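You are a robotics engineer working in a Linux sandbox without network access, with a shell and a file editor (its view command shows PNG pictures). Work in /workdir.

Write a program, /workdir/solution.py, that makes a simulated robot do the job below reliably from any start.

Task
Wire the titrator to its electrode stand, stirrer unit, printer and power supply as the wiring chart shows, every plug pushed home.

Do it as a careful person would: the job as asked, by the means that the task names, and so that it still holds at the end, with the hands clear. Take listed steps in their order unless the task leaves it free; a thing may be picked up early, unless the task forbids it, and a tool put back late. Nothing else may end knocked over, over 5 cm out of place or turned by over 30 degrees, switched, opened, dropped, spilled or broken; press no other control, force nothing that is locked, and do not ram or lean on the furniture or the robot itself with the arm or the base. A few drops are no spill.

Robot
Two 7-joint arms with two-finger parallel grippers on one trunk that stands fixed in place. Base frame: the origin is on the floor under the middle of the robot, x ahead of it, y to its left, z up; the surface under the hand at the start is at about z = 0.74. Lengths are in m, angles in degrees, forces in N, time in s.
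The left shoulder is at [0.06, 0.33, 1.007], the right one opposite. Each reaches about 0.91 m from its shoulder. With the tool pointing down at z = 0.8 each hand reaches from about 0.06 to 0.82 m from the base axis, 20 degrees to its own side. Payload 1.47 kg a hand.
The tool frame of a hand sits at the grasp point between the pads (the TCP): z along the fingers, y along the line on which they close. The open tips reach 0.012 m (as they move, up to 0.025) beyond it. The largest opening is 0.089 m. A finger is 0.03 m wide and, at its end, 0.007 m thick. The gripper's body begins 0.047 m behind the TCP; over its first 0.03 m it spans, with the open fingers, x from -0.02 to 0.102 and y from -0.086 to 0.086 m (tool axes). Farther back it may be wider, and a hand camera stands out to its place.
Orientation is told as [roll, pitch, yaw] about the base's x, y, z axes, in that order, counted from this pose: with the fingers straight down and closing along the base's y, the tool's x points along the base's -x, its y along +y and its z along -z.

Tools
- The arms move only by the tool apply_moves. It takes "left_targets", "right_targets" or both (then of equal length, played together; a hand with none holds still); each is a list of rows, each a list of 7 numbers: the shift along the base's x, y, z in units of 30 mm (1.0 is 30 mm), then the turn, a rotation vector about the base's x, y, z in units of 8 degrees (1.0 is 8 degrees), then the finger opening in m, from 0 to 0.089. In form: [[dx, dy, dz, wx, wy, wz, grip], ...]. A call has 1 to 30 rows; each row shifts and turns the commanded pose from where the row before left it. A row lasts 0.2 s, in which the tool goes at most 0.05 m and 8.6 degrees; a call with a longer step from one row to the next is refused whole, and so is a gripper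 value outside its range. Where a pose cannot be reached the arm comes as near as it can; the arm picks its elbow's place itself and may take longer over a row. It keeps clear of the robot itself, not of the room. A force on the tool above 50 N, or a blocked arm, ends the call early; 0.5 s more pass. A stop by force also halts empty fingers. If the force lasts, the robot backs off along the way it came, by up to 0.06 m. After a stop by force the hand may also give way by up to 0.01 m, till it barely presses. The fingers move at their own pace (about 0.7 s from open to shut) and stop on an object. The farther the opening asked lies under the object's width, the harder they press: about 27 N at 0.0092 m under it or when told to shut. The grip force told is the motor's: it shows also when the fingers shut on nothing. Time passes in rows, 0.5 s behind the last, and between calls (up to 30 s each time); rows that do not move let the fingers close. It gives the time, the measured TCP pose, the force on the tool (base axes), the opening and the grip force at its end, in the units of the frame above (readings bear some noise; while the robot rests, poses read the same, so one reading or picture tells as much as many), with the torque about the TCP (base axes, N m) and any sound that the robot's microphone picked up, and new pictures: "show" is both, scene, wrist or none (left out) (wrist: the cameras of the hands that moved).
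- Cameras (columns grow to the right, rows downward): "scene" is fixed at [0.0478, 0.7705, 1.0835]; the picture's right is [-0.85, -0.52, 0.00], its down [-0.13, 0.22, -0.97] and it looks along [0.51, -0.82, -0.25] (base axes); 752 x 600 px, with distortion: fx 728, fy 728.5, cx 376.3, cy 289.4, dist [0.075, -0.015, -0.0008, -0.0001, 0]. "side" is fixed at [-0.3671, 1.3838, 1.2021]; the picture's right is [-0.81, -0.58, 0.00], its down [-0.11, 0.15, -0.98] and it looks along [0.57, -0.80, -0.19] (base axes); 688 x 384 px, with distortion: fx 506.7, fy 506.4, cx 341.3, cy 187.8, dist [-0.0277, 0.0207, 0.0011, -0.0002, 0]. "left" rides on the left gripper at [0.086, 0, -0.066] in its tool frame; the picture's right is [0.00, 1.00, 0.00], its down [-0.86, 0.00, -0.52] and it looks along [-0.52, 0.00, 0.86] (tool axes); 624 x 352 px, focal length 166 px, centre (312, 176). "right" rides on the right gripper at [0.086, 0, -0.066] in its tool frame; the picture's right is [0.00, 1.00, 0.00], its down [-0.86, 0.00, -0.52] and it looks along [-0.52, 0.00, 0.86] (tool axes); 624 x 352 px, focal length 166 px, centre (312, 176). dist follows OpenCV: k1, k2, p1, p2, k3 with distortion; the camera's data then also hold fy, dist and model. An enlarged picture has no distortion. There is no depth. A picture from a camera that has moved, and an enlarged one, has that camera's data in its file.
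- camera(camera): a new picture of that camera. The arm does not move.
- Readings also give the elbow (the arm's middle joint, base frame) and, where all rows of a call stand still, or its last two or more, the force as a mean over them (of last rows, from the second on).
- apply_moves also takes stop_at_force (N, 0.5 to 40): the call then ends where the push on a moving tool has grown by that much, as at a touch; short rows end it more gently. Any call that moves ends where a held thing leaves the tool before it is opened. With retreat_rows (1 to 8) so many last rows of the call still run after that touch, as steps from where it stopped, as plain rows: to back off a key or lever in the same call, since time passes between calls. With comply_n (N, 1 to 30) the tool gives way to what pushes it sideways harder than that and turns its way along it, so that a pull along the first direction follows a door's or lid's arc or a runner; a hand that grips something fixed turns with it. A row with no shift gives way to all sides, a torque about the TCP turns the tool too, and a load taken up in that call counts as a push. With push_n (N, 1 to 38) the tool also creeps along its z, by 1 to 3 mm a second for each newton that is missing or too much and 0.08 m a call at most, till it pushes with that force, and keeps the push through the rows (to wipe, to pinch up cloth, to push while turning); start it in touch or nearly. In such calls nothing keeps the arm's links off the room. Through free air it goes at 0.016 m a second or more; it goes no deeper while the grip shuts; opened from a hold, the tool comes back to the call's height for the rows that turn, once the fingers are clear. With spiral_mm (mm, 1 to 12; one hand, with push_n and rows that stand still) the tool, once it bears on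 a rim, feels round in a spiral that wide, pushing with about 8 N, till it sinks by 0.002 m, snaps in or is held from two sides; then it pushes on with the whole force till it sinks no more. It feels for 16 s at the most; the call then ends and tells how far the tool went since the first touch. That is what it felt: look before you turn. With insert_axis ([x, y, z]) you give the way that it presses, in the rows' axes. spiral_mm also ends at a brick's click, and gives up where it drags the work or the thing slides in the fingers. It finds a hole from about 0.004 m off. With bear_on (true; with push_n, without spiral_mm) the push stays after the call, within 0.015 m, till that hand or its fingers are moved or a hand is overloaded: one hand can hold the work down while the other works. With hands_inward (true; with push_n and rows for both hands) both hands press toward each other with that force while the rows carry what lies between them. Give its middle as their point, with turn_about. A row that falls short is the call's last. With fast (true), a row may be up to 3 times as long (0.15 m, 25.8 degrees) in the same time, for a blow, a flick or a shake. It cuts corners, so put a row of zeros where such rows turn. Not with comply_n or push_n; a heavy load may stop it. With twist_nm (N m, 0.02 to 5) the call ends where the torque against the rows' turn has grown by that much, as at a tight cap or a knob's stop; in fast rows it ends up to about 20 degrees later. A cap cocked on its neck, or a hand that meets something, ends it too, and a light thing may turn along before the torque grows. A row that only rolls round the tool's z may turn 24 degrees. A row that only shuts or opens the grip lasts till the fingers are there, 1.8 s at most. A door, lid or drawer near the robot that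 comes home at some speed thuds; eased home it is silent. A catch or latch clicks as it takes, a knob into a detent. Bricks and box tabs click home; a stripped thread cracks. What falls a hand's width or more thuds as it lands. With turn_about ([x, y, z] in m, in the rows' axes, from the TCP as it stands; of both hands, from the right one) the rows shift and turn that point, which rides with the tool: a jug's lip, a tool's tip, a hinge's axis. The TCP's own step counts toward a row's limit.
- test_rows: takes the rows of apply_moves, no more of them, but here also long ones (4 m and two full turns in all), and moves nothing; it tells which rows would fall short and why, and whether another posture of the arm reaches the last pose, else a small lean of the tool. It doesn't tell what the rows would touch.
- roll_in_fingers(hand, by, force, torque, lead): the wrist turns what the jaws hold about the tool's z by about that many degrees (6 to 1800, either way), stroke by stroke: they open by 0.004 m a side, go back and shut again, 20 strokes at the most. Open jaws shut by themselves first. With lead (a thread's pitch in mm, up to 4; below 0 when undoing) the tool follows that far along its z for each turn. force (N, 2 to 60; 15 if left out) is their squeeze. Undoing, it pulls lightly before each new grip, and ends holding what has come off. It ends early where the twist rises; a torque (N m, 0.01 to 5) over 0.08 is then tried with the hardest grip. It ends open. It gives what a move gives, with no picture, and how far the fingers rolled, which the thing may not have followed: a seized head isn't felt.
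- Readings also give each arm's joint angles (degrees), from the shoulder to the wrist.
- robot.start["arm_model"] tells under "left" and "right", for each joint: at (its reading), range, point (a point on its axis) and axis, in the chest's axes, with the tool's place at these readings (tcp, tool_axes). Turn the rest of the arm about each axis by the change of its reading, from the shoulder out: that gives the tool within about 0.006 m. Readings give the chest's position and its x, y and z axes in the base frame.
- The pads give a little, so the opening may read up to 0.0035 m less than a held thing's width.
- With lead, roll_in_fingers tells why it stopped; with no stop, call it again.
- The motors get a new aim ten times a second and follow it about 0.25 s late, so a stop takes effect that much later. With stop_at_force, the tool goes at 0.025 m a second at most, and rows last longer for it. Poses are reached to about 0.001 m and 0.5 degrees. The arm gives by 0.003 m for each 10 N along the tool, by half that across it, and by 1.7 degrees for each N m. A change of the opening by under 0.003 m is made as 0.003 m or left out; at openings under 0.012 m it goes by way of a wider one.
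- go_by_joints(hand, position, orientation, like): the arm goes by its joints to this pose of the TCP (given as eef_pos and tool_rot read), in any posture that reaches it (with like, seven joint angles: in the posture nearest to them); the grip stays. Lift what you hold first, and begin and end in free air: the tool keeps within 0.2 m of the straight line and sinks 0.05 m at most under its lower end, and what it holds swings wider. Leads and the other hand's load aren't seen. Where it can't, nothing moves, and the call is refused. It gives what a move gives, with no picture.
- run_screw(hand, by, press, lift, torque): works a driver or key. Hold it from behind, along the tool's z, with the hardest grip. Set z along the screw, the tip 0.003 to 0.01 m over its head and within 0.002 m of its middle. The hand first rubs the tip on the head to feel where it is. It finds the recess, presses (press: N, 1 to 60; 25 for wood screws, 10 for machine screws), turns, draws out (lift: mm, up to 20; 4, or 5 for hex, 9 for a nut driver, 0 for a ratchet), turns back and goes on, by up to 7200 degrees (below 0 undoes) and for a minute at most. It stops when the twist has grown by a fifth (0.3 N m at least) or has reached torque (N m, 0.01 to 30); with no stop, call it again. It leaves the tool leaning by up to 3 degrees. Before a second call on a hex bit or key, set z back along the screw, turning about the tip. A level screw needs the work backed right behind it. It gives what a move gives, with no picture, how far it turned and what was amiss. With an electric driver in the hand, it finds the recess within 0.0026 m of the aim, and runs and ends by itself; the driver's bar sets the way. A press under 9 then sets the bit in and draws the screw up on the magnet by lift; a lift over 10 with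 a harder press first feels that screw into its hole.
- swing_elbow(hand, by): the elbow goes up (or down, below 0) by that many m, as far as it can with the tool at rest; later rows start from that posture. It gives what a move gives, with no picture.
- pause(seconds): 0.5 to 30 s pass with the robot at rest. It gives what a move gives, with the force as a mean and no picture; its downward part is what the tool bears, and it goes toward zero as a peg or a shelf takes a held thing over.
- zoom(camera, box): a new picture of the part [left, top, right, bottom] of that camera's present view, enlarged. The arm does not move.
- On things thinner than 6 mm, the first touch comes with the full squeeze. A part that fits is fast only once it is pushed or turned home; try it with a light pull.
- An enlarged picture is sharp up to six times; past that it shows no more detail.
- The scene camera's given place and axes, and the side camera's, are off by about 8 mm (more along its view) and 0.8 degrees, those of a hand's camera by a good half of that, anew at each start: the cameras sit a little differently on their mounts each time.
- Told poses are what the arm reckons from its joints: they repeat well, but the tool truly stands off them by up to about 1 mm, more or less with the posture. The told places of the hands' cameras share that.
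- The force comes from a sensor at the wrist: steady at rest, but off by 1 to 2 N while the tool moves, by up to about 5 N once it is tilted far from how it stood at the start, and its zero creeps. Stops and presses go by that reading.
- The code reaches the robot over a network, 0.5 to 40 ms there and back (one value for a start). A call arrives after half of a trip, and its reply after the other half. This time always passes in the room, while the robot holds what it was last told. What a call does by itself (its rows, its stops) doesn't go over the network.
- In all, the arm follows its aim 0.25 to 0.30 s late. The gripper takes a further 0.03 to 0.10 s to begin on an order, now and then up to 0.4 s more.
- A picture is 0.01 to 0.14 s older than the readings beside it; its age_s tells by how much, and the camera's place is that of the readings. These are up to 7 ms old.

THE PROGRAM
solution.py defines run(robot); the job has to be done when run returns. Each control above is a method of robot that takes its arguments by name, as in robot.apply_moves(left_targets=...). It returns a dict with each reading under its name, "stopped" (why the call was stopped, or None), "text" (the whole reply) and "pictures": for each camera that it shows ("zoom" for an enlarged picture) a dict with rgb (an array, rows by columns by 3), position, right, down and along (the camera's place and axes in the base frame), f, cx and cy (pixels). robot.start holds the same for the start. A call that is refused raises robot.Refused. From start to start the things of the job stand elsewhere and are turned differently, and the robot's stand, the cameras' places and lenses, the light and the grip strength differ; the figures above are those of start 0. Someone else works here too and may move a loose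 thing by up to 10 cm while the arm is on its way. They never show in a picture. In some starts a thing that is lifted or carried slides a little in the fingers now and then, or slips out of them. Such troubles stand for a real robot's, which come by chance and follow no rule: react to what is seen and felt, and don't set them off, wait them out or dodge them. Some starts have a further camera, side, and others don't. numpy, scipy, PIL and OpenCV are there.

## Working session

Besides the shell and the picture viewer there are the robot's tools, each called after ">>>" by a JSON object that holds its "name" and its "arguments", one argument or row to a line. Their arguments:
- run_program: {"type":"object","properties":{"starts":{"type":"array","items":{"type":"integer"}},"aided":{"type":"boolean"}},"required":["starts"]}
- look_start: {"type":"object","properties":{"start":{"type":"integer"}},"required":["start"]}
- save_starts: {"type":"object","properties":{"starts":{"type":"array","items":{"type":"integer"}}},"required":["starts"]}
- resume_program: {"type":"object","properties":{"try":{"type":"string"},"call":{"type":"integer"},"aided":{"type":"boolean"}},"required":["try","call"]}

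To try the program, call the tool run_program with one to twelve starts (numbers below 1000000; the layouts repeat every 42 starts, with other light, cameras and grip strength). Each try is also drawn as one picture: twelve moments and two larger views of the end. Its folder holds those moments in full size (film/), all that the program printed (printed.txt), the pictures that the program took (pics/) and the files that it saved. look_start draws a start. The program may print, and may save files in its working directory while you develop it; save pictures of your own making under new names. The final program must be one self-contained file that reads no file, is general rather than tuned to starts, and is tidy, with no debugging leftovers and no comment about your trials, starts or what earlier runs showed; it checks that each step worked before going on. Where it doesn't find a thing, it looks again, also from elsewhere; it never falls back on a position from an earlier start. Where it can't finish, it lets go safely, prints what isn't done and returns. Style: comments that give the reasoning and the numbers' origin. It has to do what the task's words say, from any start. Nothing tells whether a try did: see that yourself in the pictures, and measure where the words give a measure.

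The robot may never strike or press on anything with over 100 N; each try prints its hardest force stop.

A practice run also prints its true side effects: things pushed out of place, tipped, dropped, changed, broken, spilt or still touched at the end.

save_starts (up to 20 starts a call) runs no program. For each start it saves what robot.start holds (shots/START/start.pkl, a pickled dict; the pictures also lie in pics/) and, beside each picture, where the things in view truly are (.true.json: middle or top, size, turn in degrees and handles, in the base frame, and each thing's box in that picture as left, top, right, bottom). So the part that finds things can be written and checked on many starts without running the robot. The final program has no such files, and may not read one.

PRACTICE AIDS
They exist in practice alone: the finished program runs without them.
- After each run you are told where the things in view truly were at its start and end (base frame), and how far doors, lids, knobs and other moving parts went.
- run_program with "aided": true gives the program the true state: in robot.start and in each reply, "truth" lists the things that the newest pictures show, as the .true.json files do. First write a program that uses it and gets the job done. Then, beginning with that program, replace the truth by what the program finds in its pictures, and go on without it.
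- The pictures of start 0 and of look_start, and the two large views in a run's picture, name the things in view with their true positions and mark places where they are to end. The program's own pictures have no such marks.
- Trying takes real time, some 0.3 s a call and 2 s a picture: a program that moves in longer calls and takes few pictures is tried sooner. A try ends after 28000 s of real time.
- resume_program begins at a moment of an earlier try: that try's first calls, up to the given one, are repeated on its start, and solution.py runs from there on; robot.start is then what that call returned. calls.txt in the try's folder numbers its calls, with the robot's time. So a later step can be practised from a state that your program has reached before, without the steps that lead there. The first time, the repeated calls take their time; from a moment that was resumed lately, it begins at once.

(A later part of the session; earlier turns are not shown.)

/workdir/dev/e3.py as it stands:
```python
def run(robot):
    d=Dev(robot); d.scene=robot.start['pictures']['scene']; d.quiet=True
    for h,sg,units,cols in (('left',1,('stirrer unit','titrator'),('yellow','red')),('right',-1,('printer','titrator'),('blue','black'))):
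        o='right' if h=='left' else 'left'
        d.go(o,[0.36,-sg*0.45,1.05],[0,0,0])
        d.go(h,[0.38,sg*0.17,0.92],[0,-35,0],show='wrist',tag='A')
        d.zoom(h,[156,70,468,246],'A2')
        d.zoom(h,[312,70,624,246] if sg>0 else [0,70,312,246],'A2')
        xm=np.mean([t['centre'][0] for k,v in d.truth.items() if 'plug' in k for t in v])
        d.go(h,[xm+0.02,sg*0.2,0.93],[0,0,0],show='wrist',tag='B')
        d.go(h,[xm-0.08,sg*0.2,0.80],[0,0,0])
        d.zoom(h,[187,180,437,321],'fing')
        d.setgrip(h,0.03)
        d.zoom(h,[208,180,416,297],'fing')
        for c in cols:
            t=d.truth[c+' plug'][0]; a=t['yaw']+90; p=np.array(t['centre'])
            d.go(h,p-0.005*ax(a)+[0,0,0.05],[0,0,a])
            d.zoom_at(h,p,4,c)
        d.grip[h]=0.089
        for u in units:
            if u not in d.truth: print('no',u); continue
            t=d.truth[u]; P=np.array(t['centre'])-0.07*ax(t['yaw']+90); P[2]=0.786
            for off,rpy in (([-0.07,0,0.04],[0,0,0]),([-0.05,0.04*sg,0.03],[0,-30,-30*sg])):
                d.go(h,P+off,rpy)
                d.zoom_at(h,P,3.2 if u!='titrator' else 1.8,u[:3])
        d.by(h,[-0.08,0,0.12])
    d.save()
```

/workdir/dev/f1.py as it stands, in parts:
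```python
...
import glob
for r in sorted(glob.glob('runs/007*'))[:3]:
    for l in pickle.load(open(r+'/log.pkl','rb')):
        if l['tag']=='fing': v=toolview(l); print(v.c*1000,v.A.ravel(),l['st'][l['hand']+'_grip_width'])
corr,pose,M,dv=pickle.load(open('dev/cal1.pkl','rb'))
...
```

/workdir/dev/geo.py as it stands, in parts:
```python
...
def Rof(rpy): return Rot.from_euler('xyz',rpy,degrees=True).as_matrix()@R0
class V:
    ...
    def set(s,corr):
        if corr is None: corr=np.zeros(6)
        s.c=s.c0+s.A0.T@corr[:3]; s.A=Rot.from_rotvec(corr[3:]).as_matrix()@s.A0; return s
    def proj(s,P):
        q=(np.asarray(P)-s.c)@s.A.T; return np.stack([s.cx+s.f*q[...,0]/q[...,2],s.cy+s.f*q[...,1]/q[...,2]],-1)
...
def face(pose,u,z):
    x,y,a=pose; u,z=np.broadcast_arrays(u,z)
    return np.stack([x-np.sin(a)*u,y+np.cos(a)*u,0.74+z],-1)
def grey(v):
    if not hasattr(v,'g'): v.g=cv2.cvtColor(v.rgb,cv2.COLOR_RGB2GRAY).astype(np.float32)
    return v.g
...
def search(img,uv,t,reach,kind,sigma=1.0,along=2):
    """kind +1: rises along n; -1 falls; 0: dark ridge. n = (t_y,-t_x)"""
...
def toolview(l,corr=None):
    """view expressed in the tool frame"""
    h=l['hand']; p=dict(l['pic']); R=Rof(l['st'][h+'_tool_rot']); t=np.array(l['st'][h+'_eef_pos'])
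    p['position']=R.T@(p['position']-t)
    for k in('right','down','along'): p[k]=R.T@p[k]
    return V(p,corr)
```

View /workdir/v/m1.png

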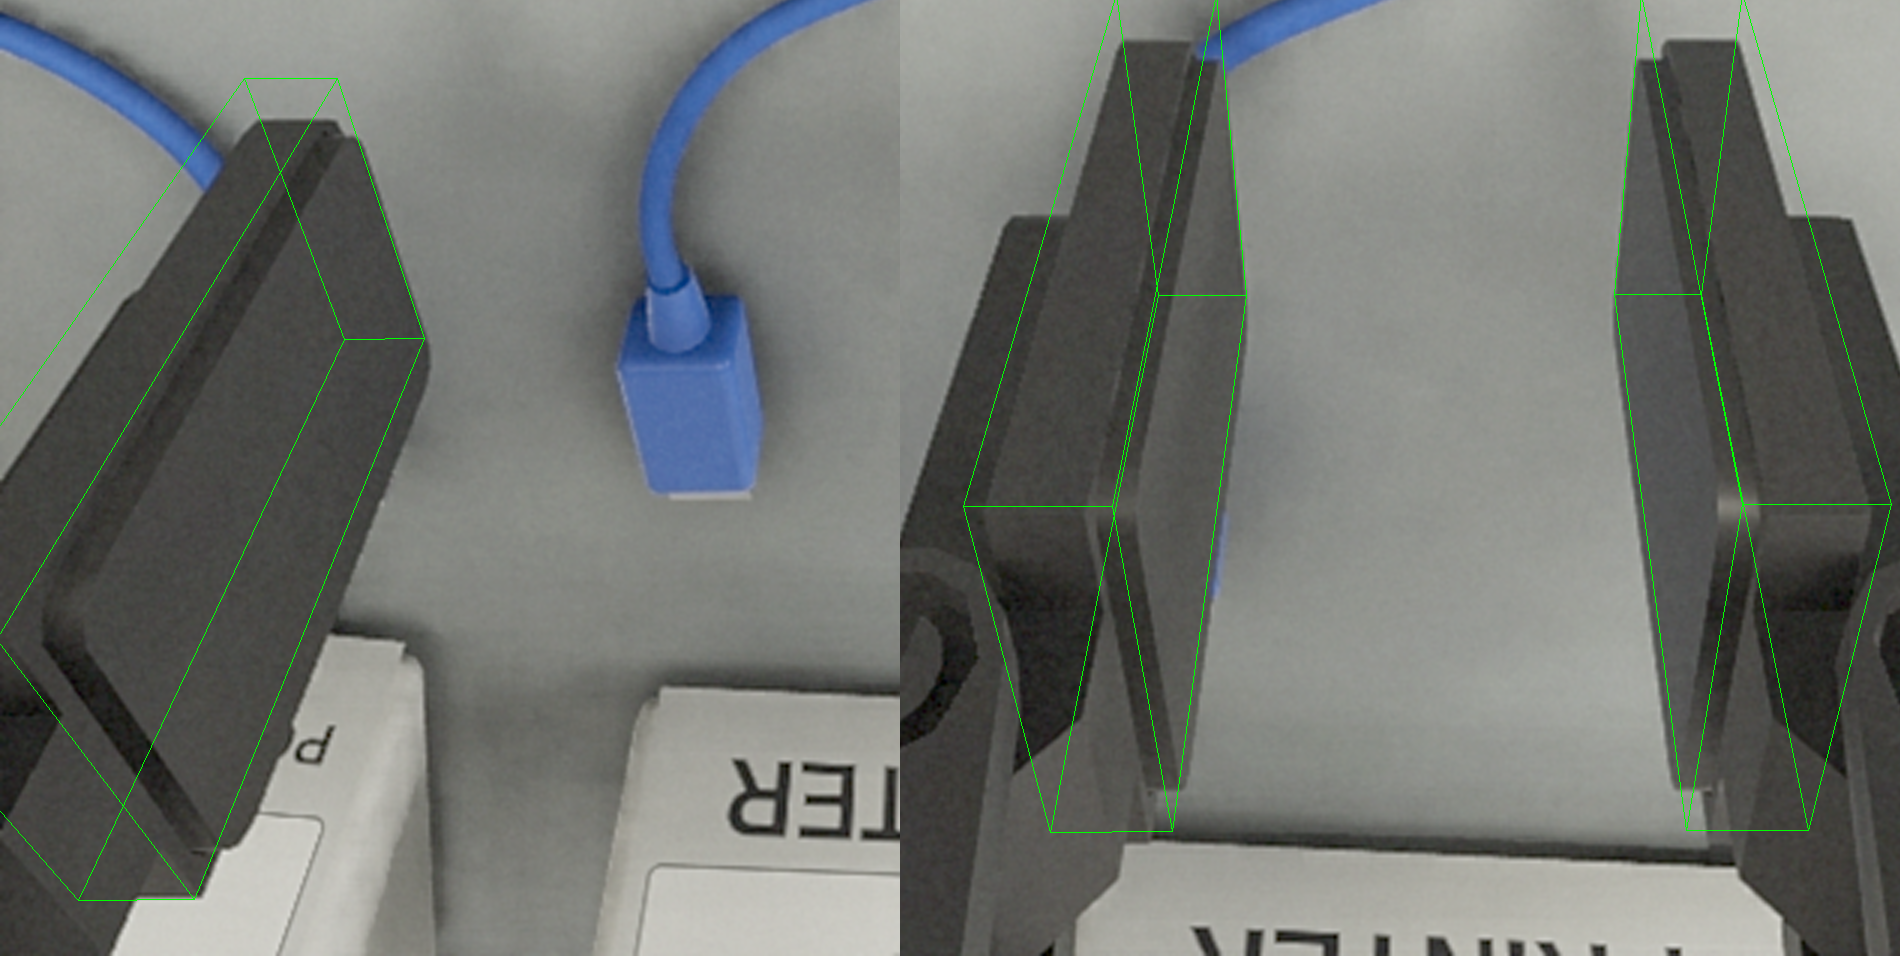

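```bash
cd /workdir; cat > dev/f2.py <<'EOF'
import sys; sys.path.insert(0,'dev'); sys.path.insert(0,'.')
from geo import *
corr,pose,M,dv=pickle.load(open('dev/cal1.pkl','rb'))
L=pickle.load(open('runs/005_start0/log.pkl','rb'))[3:]
T={'ele':[0.668,0.33,0.785],'sti':[0.657,0.205,0.785],'tit':[0.665,0.0,0.785],'pow':[0.628,-0.336,0.785],'pri':[0.657,-0.2,0.785]}
O=(([-0.07,0,0.04],[0,0,0]),([-0.05,0.0,0.03],[0,-25,0]),([-0.05,0.04,0.04],[0,-15,-30]),([-0.05,-0.04,0.04],[0,-15,30]))
X=[]
for i,(l,d) in enumerate(zip(L,dv)):
    h=l['hand']; R=Rof(l['st'][h+'_tool_rot']); t=np.array(l['st'][h+'_eef_pos']); v=V(l['pic'])
    disc=v.c-(t+R@[0.0865,0,-0.066]); true=v.A.T@d[:3]; cmd=np.array(T[l['tag']])+O[i%4][0]
    X.append(np.r_[disc,true,t-cmd]*1000); print(np.round(X[-1],1))
X=np.array(X); print(X.std(0))
for a,b,n in((0,3,'disc~trueerr'),(0,6,'disc~cmderr'),(3,6,'trueerr~cmderr')):
    print(n,[np.corrcoef(X[:,a+k],X[:,b+k])[0,1].round(2) for k in range(3)])
print('cam err',X[:,3:6].std(0),'tcp-based err',(X[:,3:6]+X[:,:3]).std(0))
L=pickle.load(open('runs/006_start0/log.pkl','rb'))
for l in L:
    if l['hand']=='right': print(l['tag'],toolview(l).c*1000,l['st']['right_eef_pos'],l['pic']['position'])
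EOF
python3 dev/f2.py
```

```text
[ 0.4  0.   0.4 -0.4 -0.   0.1  0.1 -1.  -0.1]
[ 0.3  0.1  0.7 -0.6 -0.3 -0.6  0.4  1.  -0.5]
[ 0.4  0.2  0.6  0.1  0.   0.6 -0.2  1.5  0.2]
[ 0.2  0.3  0.6  0.6  0.   0.4 -0.2 -2.1  0.3]
[ 0.5  0.4  0.3 -0.9 -0.5  0.8 -0.5  0.3 -0.5]
[ 0.1  0.   0.5 -0.6 -0.8 -0.   0.6  0.5 -0.7]
[ 0.4  0.1  0.3  0.2  1.   0.7 -0.3 -0.9  0.6]
[ 0.2  0.2  0.7 -0.2  0.3 -0.2 -0.3  0.3  0.2]
[ 0.5  0.   0.2  0.1 -0.2 -0.5  1.2  1.1  0.9]
[ 0.3  0.1  0.7  0.6  0.2 -0.3 -1.5 -0.9 -0.7]
[ 0.3  0.3  0.5  0.7 -0.6 -0.5  0.3 -0.9 -0. ]
[ 0.1  0.5  0.4  0.4  0.9 -0.4  0.2 -0.7  0.6]
[ 0.4 -0.  -0.2 -0.5 -0.3  0.7  0.6 -0.8 -0.2]
[ 0.1 -0.2 -0.6 -0.7 -1.2  0.1 -0.7  0.6  0.2]
[ 0.2 -0.5  0.   0.   1.  -0.4 -0.4  0.  -0.1]
[ 0.2 -0.3 -0.3 -0.1 -0.4  0.3 -0.2  1.3 -0.1]
[ 0.2 -0.  -0.  -0.3  1.1  0.3  0.1 -2.  -1.3]
[ 0.1 -0.3 -0.3  0.1 -0.2 -0.8 -0.2  0.7  1.2]
[ 0.   0.3 -0.3  0.8 -1.2 -0.9  0.  -0.6 -0.1]
[ 0.  -0.1 -0.1  0.8  0.4 -0.9 -0.7  0.7 -0.4]
[ 0.3 -0.  -0.2  0.4 -0.1 -0.   1.2 -2.2  0.2]
[ 0.   0.  -0.1  0.2 -0.1  0.4 -0.7  1.8  0.4]
[ 0.7 -0.5 -0.5 -0.3 -0.   1.1 -0.8 -0.1 -0.2]
[ 0.3  0.  -0.5 -0.6  1.   0.2  0.9 -0.9  0.5]
[0.1668 0.2467 0.4081 0.5002 0.6359 0.5464 0.6383 1.1124 0.5429]
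disc~trueerr [np.float64(-0.3), np.float64(-0.07), np.float64(-0.13)]
disc~cmderr [np.float64(0.08), np.float64(-0.25), np.float64(-0.19)]
trueerr~cmderr [np.float64(-0.17), np.float64(-0.32), np.float64(-0.12)]
cam err [0.5002 0.6359 0.5464] tcp-based err [0.4781 0.6666 0.639 ]
above [ 86.7465   0.1119 -65.6976] [0.5581, -0.2359, 0.7957] [ 0.4716 -0.2376  0.8617]
above2 [ 86.3167  -0.0429 -65.7   ] [0.5577, -0.2361, 0.7955] [ 0.4714 -0.2378  0.8612]
at [ 86.2206  -0.2448 -65.6   ] [0.5587, -0.2359, 0.7667] [ 0.4725 -0.2378  0.8323]
shut [ 86.3187  -0.1429 -65.6   ] [0.5584, -0.2358, 0.7662] [ 0.4721 -0.2376  0.8318]
lifted [ 86.4225  -0.341  -65.7   ] [0.5588, -0.2359, 0.8083] [ 0.4724 -0.2379  0.874 ]
pre [ 86.1915  -0.3506 -65.699 ] [0.6217, -0.1967, 0.8069] [ 0.5362 -0.1878  0.8729]
touch [ 86.354    0.3857 -65.6997] [0.6286, -0.1975, 0.8073] [ 0.543  -0.188   0.8733]
spiral [ 86.0995   0.2218 -65.9454] [0.6486, -0.2059, 0.8069] [ 0.5711 -0.1975  0.8823]
after [ 86.3858   0.0571 -65.8102] [0.649, -0.2052, 0.8469] [ 0.5712 -0.1968  0.9222]
```

```bash
cd /workdir; cat > dev/ba3.py <<'EOF'
import sys; sys.path.insert(0,'dev'); sys.path.insert(0,'.')
from geo import *
import glob
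NOMC=np.array([0.0864,0,-0.066]); s_,c_=0.517,np.sqrt(1-0.517**2); NOMA=np.array([[0,1,0],[-c_,0,-s_],[-s_,0,c_]])
def fview(l):
    p=dict(l['pic']); p['position']=NOMC; p['right'],p['down'],p['along']=NOMA; return V(p)
F=dict(y1=6.3,x1=15.,e2=1.2,y3=0.,z3=0.3,x4=-14.5,z5=9.,y6=12.,x6=8.,zo=12.1,zc=24.9,wo=0.)
def fmodel(w,F):
    op=w>30; zt=F['zo'] if op else F['zc']; w=w+F['wo']*op
    S=[((F['x1'],w+F['y1'],zt-13),(F['x1'],w+F['y1'],zt-6),6),((15-F['e2'],w+5.3,zt-F['e2']),(15-F['e2'],w+2.8,zt-F['e2']),4),
       ((9,w+F['y3'],zt-F['z3']),(-9,w+F['y3'],zt-F['z3']),10),((F['x4'],w+F['y3'],zt-7),(F['x4'],w+F['y3'],zt-25),12)]
    if not op: S+=[((8,w+10.8,zt-F['z5']),(8,w+8,zt-F['z5']),4),((F['x6'],w+F['y6'],zt-22),(F['x6'],w+F['y6'],zt-13),6)]
    P=[];T=[];K=[]
    for sg in(1,-1):
        for a,b,n in S:
            a=np.array(a)*[1,sg,1];b=np.array(b)*[1,sg,1]
            P+=list(np.linspace(a,b,n)); T+=[(b-a)/np.linalg.norm(b-a)]*n; K+=[-sg]*n
    return np.array(P)*1e-3,np.array(T),np.array(K)
def p2(v,P,T):
    uv=v.proj(P); t=v.proj(P+1e-4*T)-uv; return uv,t/np.linalg.norm(t,axis=1)[:,None]
HW={'sti':46.6,'pri':46.6,'tit':105.2}; H={'sti':['rj'],'pri':['usb'],'tit':['jack','jack','rj','usb','usb','barrel']}
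HS={'jack':2.1,'barrel':3.16,'rj':(6.37,4.42),'usb':(6.5,2.76)}
def pmodel(k):
    P=[];Tn=[];K=[]
    def seg(a,b,n,kind):
        a=np.array(a);b=np.array(b)
        for s in np.linspace(0.12,0.88,n): P.append(a+(b-a)*s); Tn.append((b-a)/np.linalg.norm(b-a)); K.append(kind)
    def box(u,w,lo,hi,n,m,kind):
        seg((u-w,lo),(u+w,lo),n,kind);seg((u+w,lo),(u+w,hi),m,kind);seg((u+w,hi),(u-w,hi),n,kind);seg((u-w,hi),(u-w,lo),m,kind)
    box(0,HW[k],*((-12.83,19.9) if k=='tit' else (-13.87,17.98)),30,12,0)
    for i,h in enumerate(H[k]):
        u=(2.5-i)*36.7 if k=='tit' else 0
        if h in('rj','usb'): box(u,HS[h][0],-HS[h][1],HS[h][1],5,3,1)
        else:
            for a in np.arange(12)*np.pi/6: P.append([u+HS[h]*np.cos(a),HS[h]*np.sin(a)]);Tn.append([-np.sin(a),np.cos(a)]);K.append(1)
    return np.array(P)*1e-3,np.array(Tn),np.array(K)
PM={k:pmodel(k) for k in H}
FULL={'sti':'stirrer unit','pri':'printer','tit':'titrator'}
cams=[];fv=[];pv=[];units={}
for r in sorted(glob.glob('runs/007*')):
    L=pickle.load(open(r+'/log.pkl','rb')); tr=pickle.load(open(r+'/truth.pkl','rb'))
    for h in('left','right'):
        ci=len(cams); ls=[l for l in L if l['hand']==h and l['tag']=='fing']
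        g=np.stack(np.meshgrid(*[np.arange(-24,25,1.5)*1e-3]*3,indexing='ij'),-1).reshape(-1,3); sc=0
        for l in ls:
            v=fview(l); w=l['st'][h+'_grip_width']*500; fv.append((ci,v,w)); P,T,K=fmodel(w,F); uv,t=p2(v,P,T); n=np.stack([t[:,1],-t[:,0]],1)*K[:,None]
            U=v.proj(P[None]-(g@v.A)[:,None]); im=cv2.GaussianBlur(np.log(grey(v)+10),(0,0),1.5); d=v.f*0.012
            sm=lambda Q: im[np.clip(Q[...,1].round().astype(int),0,351),np.clip(Q[...,0].round().astype(int),0,623)]
            sc=sc+np.clip(sm(U+d*n)-sm(U-d*n),-0.6,0.6).mean(1)
        cams.append(np.r_[g[sc.argmax()],0,0,0]); print(r,h,g[sc.argmax()]*1000,sc.max()/2)
        for l in L:
            if l['hand']==h and l['tag'] in H:
                t=tr[FULL[l['tag']]]; a=np.radians(t['yaw']+90); units[r,l['tag']]=np.array([t['centre'][0]-.07*np.cos(a),t['centre'][1]-.07*np.sin(a),a]); pv.append((ci,V(l['pic']),(r,l['tag'])))
cams=np.array(cams); uk=list(units); U0=np.array([units[k] for k in uk]); Ux=U0.copy(); dv=np.zeros((len(pv),6)); keys=list(F); Z=np.array([0.046,0.0465]); F0=np.array(list(F.values()))
def unpack(x):
    a=len(cams)*6;b=a+len(keys);c=b+U0.size
    return x[:a].reshape(-1,6),dict(zip(keys,x[a:b]*1000)),x[b:c].reshape(-1,3),x[c:c+2],x[c+2:].reshape(-1,6)
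def allpts(x,usep):
    C,F,Ux,Z,dv=unpack(x); out=[]; fm={}
    for ci,v,w in fv:
        key=round(w,2)
        if key not in fm: fm[key]=fmodel(w,F)
        P,T,K=fm[key]; out.append((v,)+p2(v.set(C[ci]),P,T)+(K,))
    if usep:
        for (ci,v,k),d in zip(pv,dv):
            P,T,K=PM[k[1]]; ps=Ux[uk.index(k)]; z=Z[int(k[1]=='tit')]; A=face(ps,P[:,0],P[:,1]+z); B=face(ps,P[:,0]+T[:,0],P[:,1]+T[:,1]+z)-A
            out.append((v,)+p2(v.set(C[ci]+d),A,B)+(K,))
    return out
x=np.concatenate([cams.ravel(),F0/1000,U0.ravel(),Z,dv.ravel()])
for it,(reach,usep) in enumerate([(9,0),(5,0),(3,0),(8,1),(5,1),(3,1),(2,1)]):
    obs=[]
    for j,(v,uv,t,K) in enumerate(allpts(x,usep)):
        isf=j<len(fv); q,n,b,a0,a1=search(grey(v),uv,t,(min(reach,3) if isf and usep else reach),K)
        ok=(b>4) if isf else np.where(K==0,(b>1.2)&(np.minimum(a0,a1)>70)&(abs(a0-a1)<25),b>8); obs.append((q,n,ok))
    nobs=sum(len(o[2]) for o in obs)
    def fun(x):
        C,F,Ux,Z,dv=unpack(x)
        return np.concatenate([((uv-q)*n).sum(1)*ok/0.5 for (v,uv,t,K),(q,n,ok) in zip(allpts(x,usep),obs)]+[(C/([6e-3]*3+[.009]*3)).ravel(),(np.array(list(F.values()))-F0)/(1.5 if usep else 0.5),((Ux-U0)/[3e-4,3e-4,5e-3]).ravel(),(Z-0.046)/5e-4,(dv/([6e-4]*3+[2e-3]*3)).ravel()])
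    f0=fun(x); J=np.stack([(fun(x+1e-6*e)-f0)/1e-6 for e in np.eye(len(x))],1)
    for j in range(8):
        f0=fun(x); w=np.ones(len(f0)); w[:nobs]=1/np.sqrt(1+(f0[:nobs]/max(reach/(j+1),1))**2); x=x-np.linalg.lstsq(J*w[:,None],f0*w,rcond=None)[0]
    C,F,Ux,Z,dv=unpack(x); f0=fun(x)[:nobs]; print(it,np.median(abs(f0[f0!=0])),(f0!=0).mean(),{k:round(float(v),2) for k,v in F.items()},Z)
print(np.c_[C[:,:3]*1000,np.degrees(C[:,3:])].round(2)); print('dv',dv.mean(0)*1000,dv.std(0)*1000)
pickle.dump((C,F),open('dev/cal3.pkl','wb'))
k=0
for j,(q,n,ok) in enumerate(obs[:4]): print(np.round(f0[k:k+len(ok)]*.5,1)); k+=len(ok)
EOF
time python3 dev/ba3.py
```

```text
runs/007_start0 left [ 0.  -4.5 -6. ] 0.5654849
runs/007_start0 right [0. 3. 9.] 0.55122507
runs/007_start10 left [-1.5  6.  -1.5] 0.5619773
runs/007_start10 right [-1.5 -1.5  0. ] 0.5509855
runs/007_start14 left [-3.   1.5  0. ] 0.57715046
runs/007_start14 right [0. 0. 9.] 0.5033462
runs/007_start22 left [1.5 3.  3. ] 0.570319
runs/007_start22 right [1.5 1.5 3. ] 0.571953
runs/007_start43 left [-3.  -1.5  3. ] 0.5758226
runs/007_start43 right [-1.5  0.  -6. ] 0.5270149
runs/007_start9 left [ 6.  -1.5 -7.5] 0.55402946
runs/007_start9 right [ 4.5 -3.   9. ] 0.54409015
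0 0.21295752430118542 0.9470720720720721 {'y1': 6.56, 'x1': 15.15, 'e2': 0.62, 'y3': -0.18, 'z3': 0.3, 'x4': -14.73, 'z5': 9.1, 'y6': 13.21, 'x6': 7.67, 'zo': 12.17, 'zc': 24.65, 'wo': -0.63} [0.046 0.046]
1 0.19900281070023934 0.9313063063063063 {'y1': 6.55, 'x1': 14.94, 'e2': 0.89, 'y3': -0.2, 'z3': 0.65, 'x4': -14.92, 'z5': 8.52, 'y6': 13.24, 'x6': 7.4, 'zo': 12.18, 'zc': 24.66, 'wo': -0.66} [0.046 0.046]
2 0.19988056741762777 0.9324324324324325 {'y1': 6.55, 'x1': 14.92, 'e2': 0.94, 'y3': -0.2, 'z3': 0.72, 'x4': -14.93, 'z5': 8.38, 'y6': 13.23, 'x6': 7.4, 'zo': 12.18, 'zc': 24.67, 'wo': -0.66} [0.046 0.046]
3 0.23994718229303502 0.6723927875243665 {'y1': 6.18, 'x1': 13.85, 'e2': 1.69, 'y3': -0.45, 'z3': 1.15, 'x4': -15.48, 'z5': 9.09, 'y6': 12.83, 'x6': 6.25, 'zo': 11.41, 'zc': 23.62, 'wo': -1.15} [0.046  0.0465]
4 0.24258822965522275 0.7054093567251462 {'y1': 6.2, 'x1': 13.8, 'e2': 1.78, 'y3': -0.44, 'z3': 1.28, 'x4': -15.57, 'z5': 8.98, 'y6': 12.87, 'x6': 6.16, 'zo': 11.69, 'zc': 23.91, 'wo': -1.11} [0.0459 0.0464]
5 0.2323337094038976 0.704556530214425 {'y1': 6.2, 'x1': 13.81, 'e2': 1.78, 'y3': -0.44, 'z3': 1.3, 'x4': -15.55, 'z5': 8.9, 'y6': 12.87, 'x6': 6.18, 'zo': 11.69, 'zc': 23.9, 'wo': -1.12} [0.0459 0.0464]
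6 0.23185129981282143 0.7049220272904484 {'y1': 6.2, 'x1': 13.8, 'e2': 1.8, 'y3': -0.44, 'z3': 1.31, 'x4': -15.57, 'z5': 8.9, 'y6': 12.87, 'x6': 6.17, 'zo': 11.72, 'zc': 23.93, 'wo': -1.11} [0.0459 0.0464]
[[ 0.57 -1.59 -2.95 -0.52  0.25 -0.66]
 [ 0.53  3.75 11.13  0.79  0.03 -0.09]
 [-1.95  8.16 -0.14  0.18 -0.31 -0.2 ]
 [-1.74 -0.39  3.95  0.35  0.04 -0.27]
 [-2.72  3.84  1.97 -0.04 -0.01 -0.17]
 [ 1.56  2.38 10.43  0.32  0.58  0.18]
 [ 0.64  3.22  5.66  0.39 -0.08  0.54]
 [ 1.47  2.81  5.95  0.03 -0.26 -0.14]
 [-2.6   0.38  5.41 -0.    0.33  0.35]
 [ 0.47  0.8  -4.6   0.07  0.36 -0.92]
 [ 6.33  0.29 -4.38 -0.12  0.11 -0.11]
 [ 4.19 -0.9  10.58 -0.08 -0.1   0.35]]
dv [ 0.1041  0.0159  0.0105  0.0781 -0.2359  0.1415] [0.6036 0.6157 0.5586 1.1843 1.1882 0.8859]
[-0.2 -0.2 -0.2 -0.2 -0.2 -0.2  0.2  0.1  0.1  0.1  0.1  0.1  0.1  0.1  0.   0.1  0.1  0.   0.   0.  -0.1 -0.1 -0.1 -0.1 -0.1 -0.1 -0.1 -0.1 -0.1 -0.1 -0.  -0.1 -0.   0.   0.2  0.4  0.4  0.5 -0.2
 -0.   0.  -0.  -0.   0.  -0.1 -0.1 -0.1 -0.  -0.  -0.   0.  -0.   0.2  0.2  0.1  0.1  0.1  0.2  0.1  0.1  0.1  0.   0.   0.1]
[-0.1 -0.1 -0.  -0.  -0.1 -0.1 -0.  -0.   0.   0.1 -0.3 -0.2 -0.  -0.2 -0.2 -0.1 -0.3 -0.1 -0.3 -0.3 -0.3 -0.2 -0.2 -0.3 -0.2 -0.2 -0.2 -0.3 -0.2 -0.2 -0.2 -0.2  0.   0.   0.   0.   0.1 -0.  -0.
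  0.   0.  -0.   0.   0.1  0.   0.1  0.1  0.1  0.1  0.1  0.1  0.1  0.4  0.2  0.1  0.1  0.2  0.1  0.3  0.2  0.3  0.2  0.2  0.2  0.3  0.2  0.3  0.4  0.3  0.3  0.4  0.3  0.2  0.3  0.   0.   0.   0.3
  0.1  0.1  0.1  0.1  0.2  0.2]
[ 0.1  0.1  0.  -0.  -0.  -0.1  0.1  0.1  0.1 -0.1 -0.2 -0.2 -0.1 -0.2 -0.3 -0.3 -0.2 -0.3 -0.3 -0.4 -0.  -0.  -0.  -0.  -0.   0.  -0.  -0.  -0.1 -0.1 -0.  -0.  -0.5 -0.4 -0.6 -0.4 -0.6 -0.  -0.
 -0.1 -0.1 -0.1 -0.2 -0.1 -0.2 -0.   0.   0.1  0.1  0.1  0.1  0.1 -0.3 -0.2 -0.1 -0.2  0.   0.  -0.   0.  -0.1 -0.4 -0.   0.1]
[-0.  -0.1 -0.1 -0.2 -0.1 -0.1 -0.1 -0.   0.   0.   0.1  0.3  0.2  0.1  0.3  0.2  0.2  0.1  0.1  0.3  0.3  0.2  0.2  0.3  0.3  0.3  0.2  0.2  0.2  0.2  0.2  0.2  0.  -0.   0.   1.5 -0.1 -0.1 -0.1
 -0.2 -0.3 -0.3 -0.   0.   0.  -0.   0.1  0.1 -0.1 -0.   0.   0.2 -0.6 -0.5 -0.3 -0.3 -0.3 -0.2 -0.2 -0.2 -0.1 -0.2 -0.3 -0.5 -0.3 -0.4 -0.3 -0.4 -0.3 -0.1 -0.2 -0.3 -0.4 -0.2  0.  -0.   0.  -0.
 -0.2 -0.1  0.  -0.1  0.1  0. ]
real	0m28.144s
user	0m33.661s
sys	0m2.227s
```

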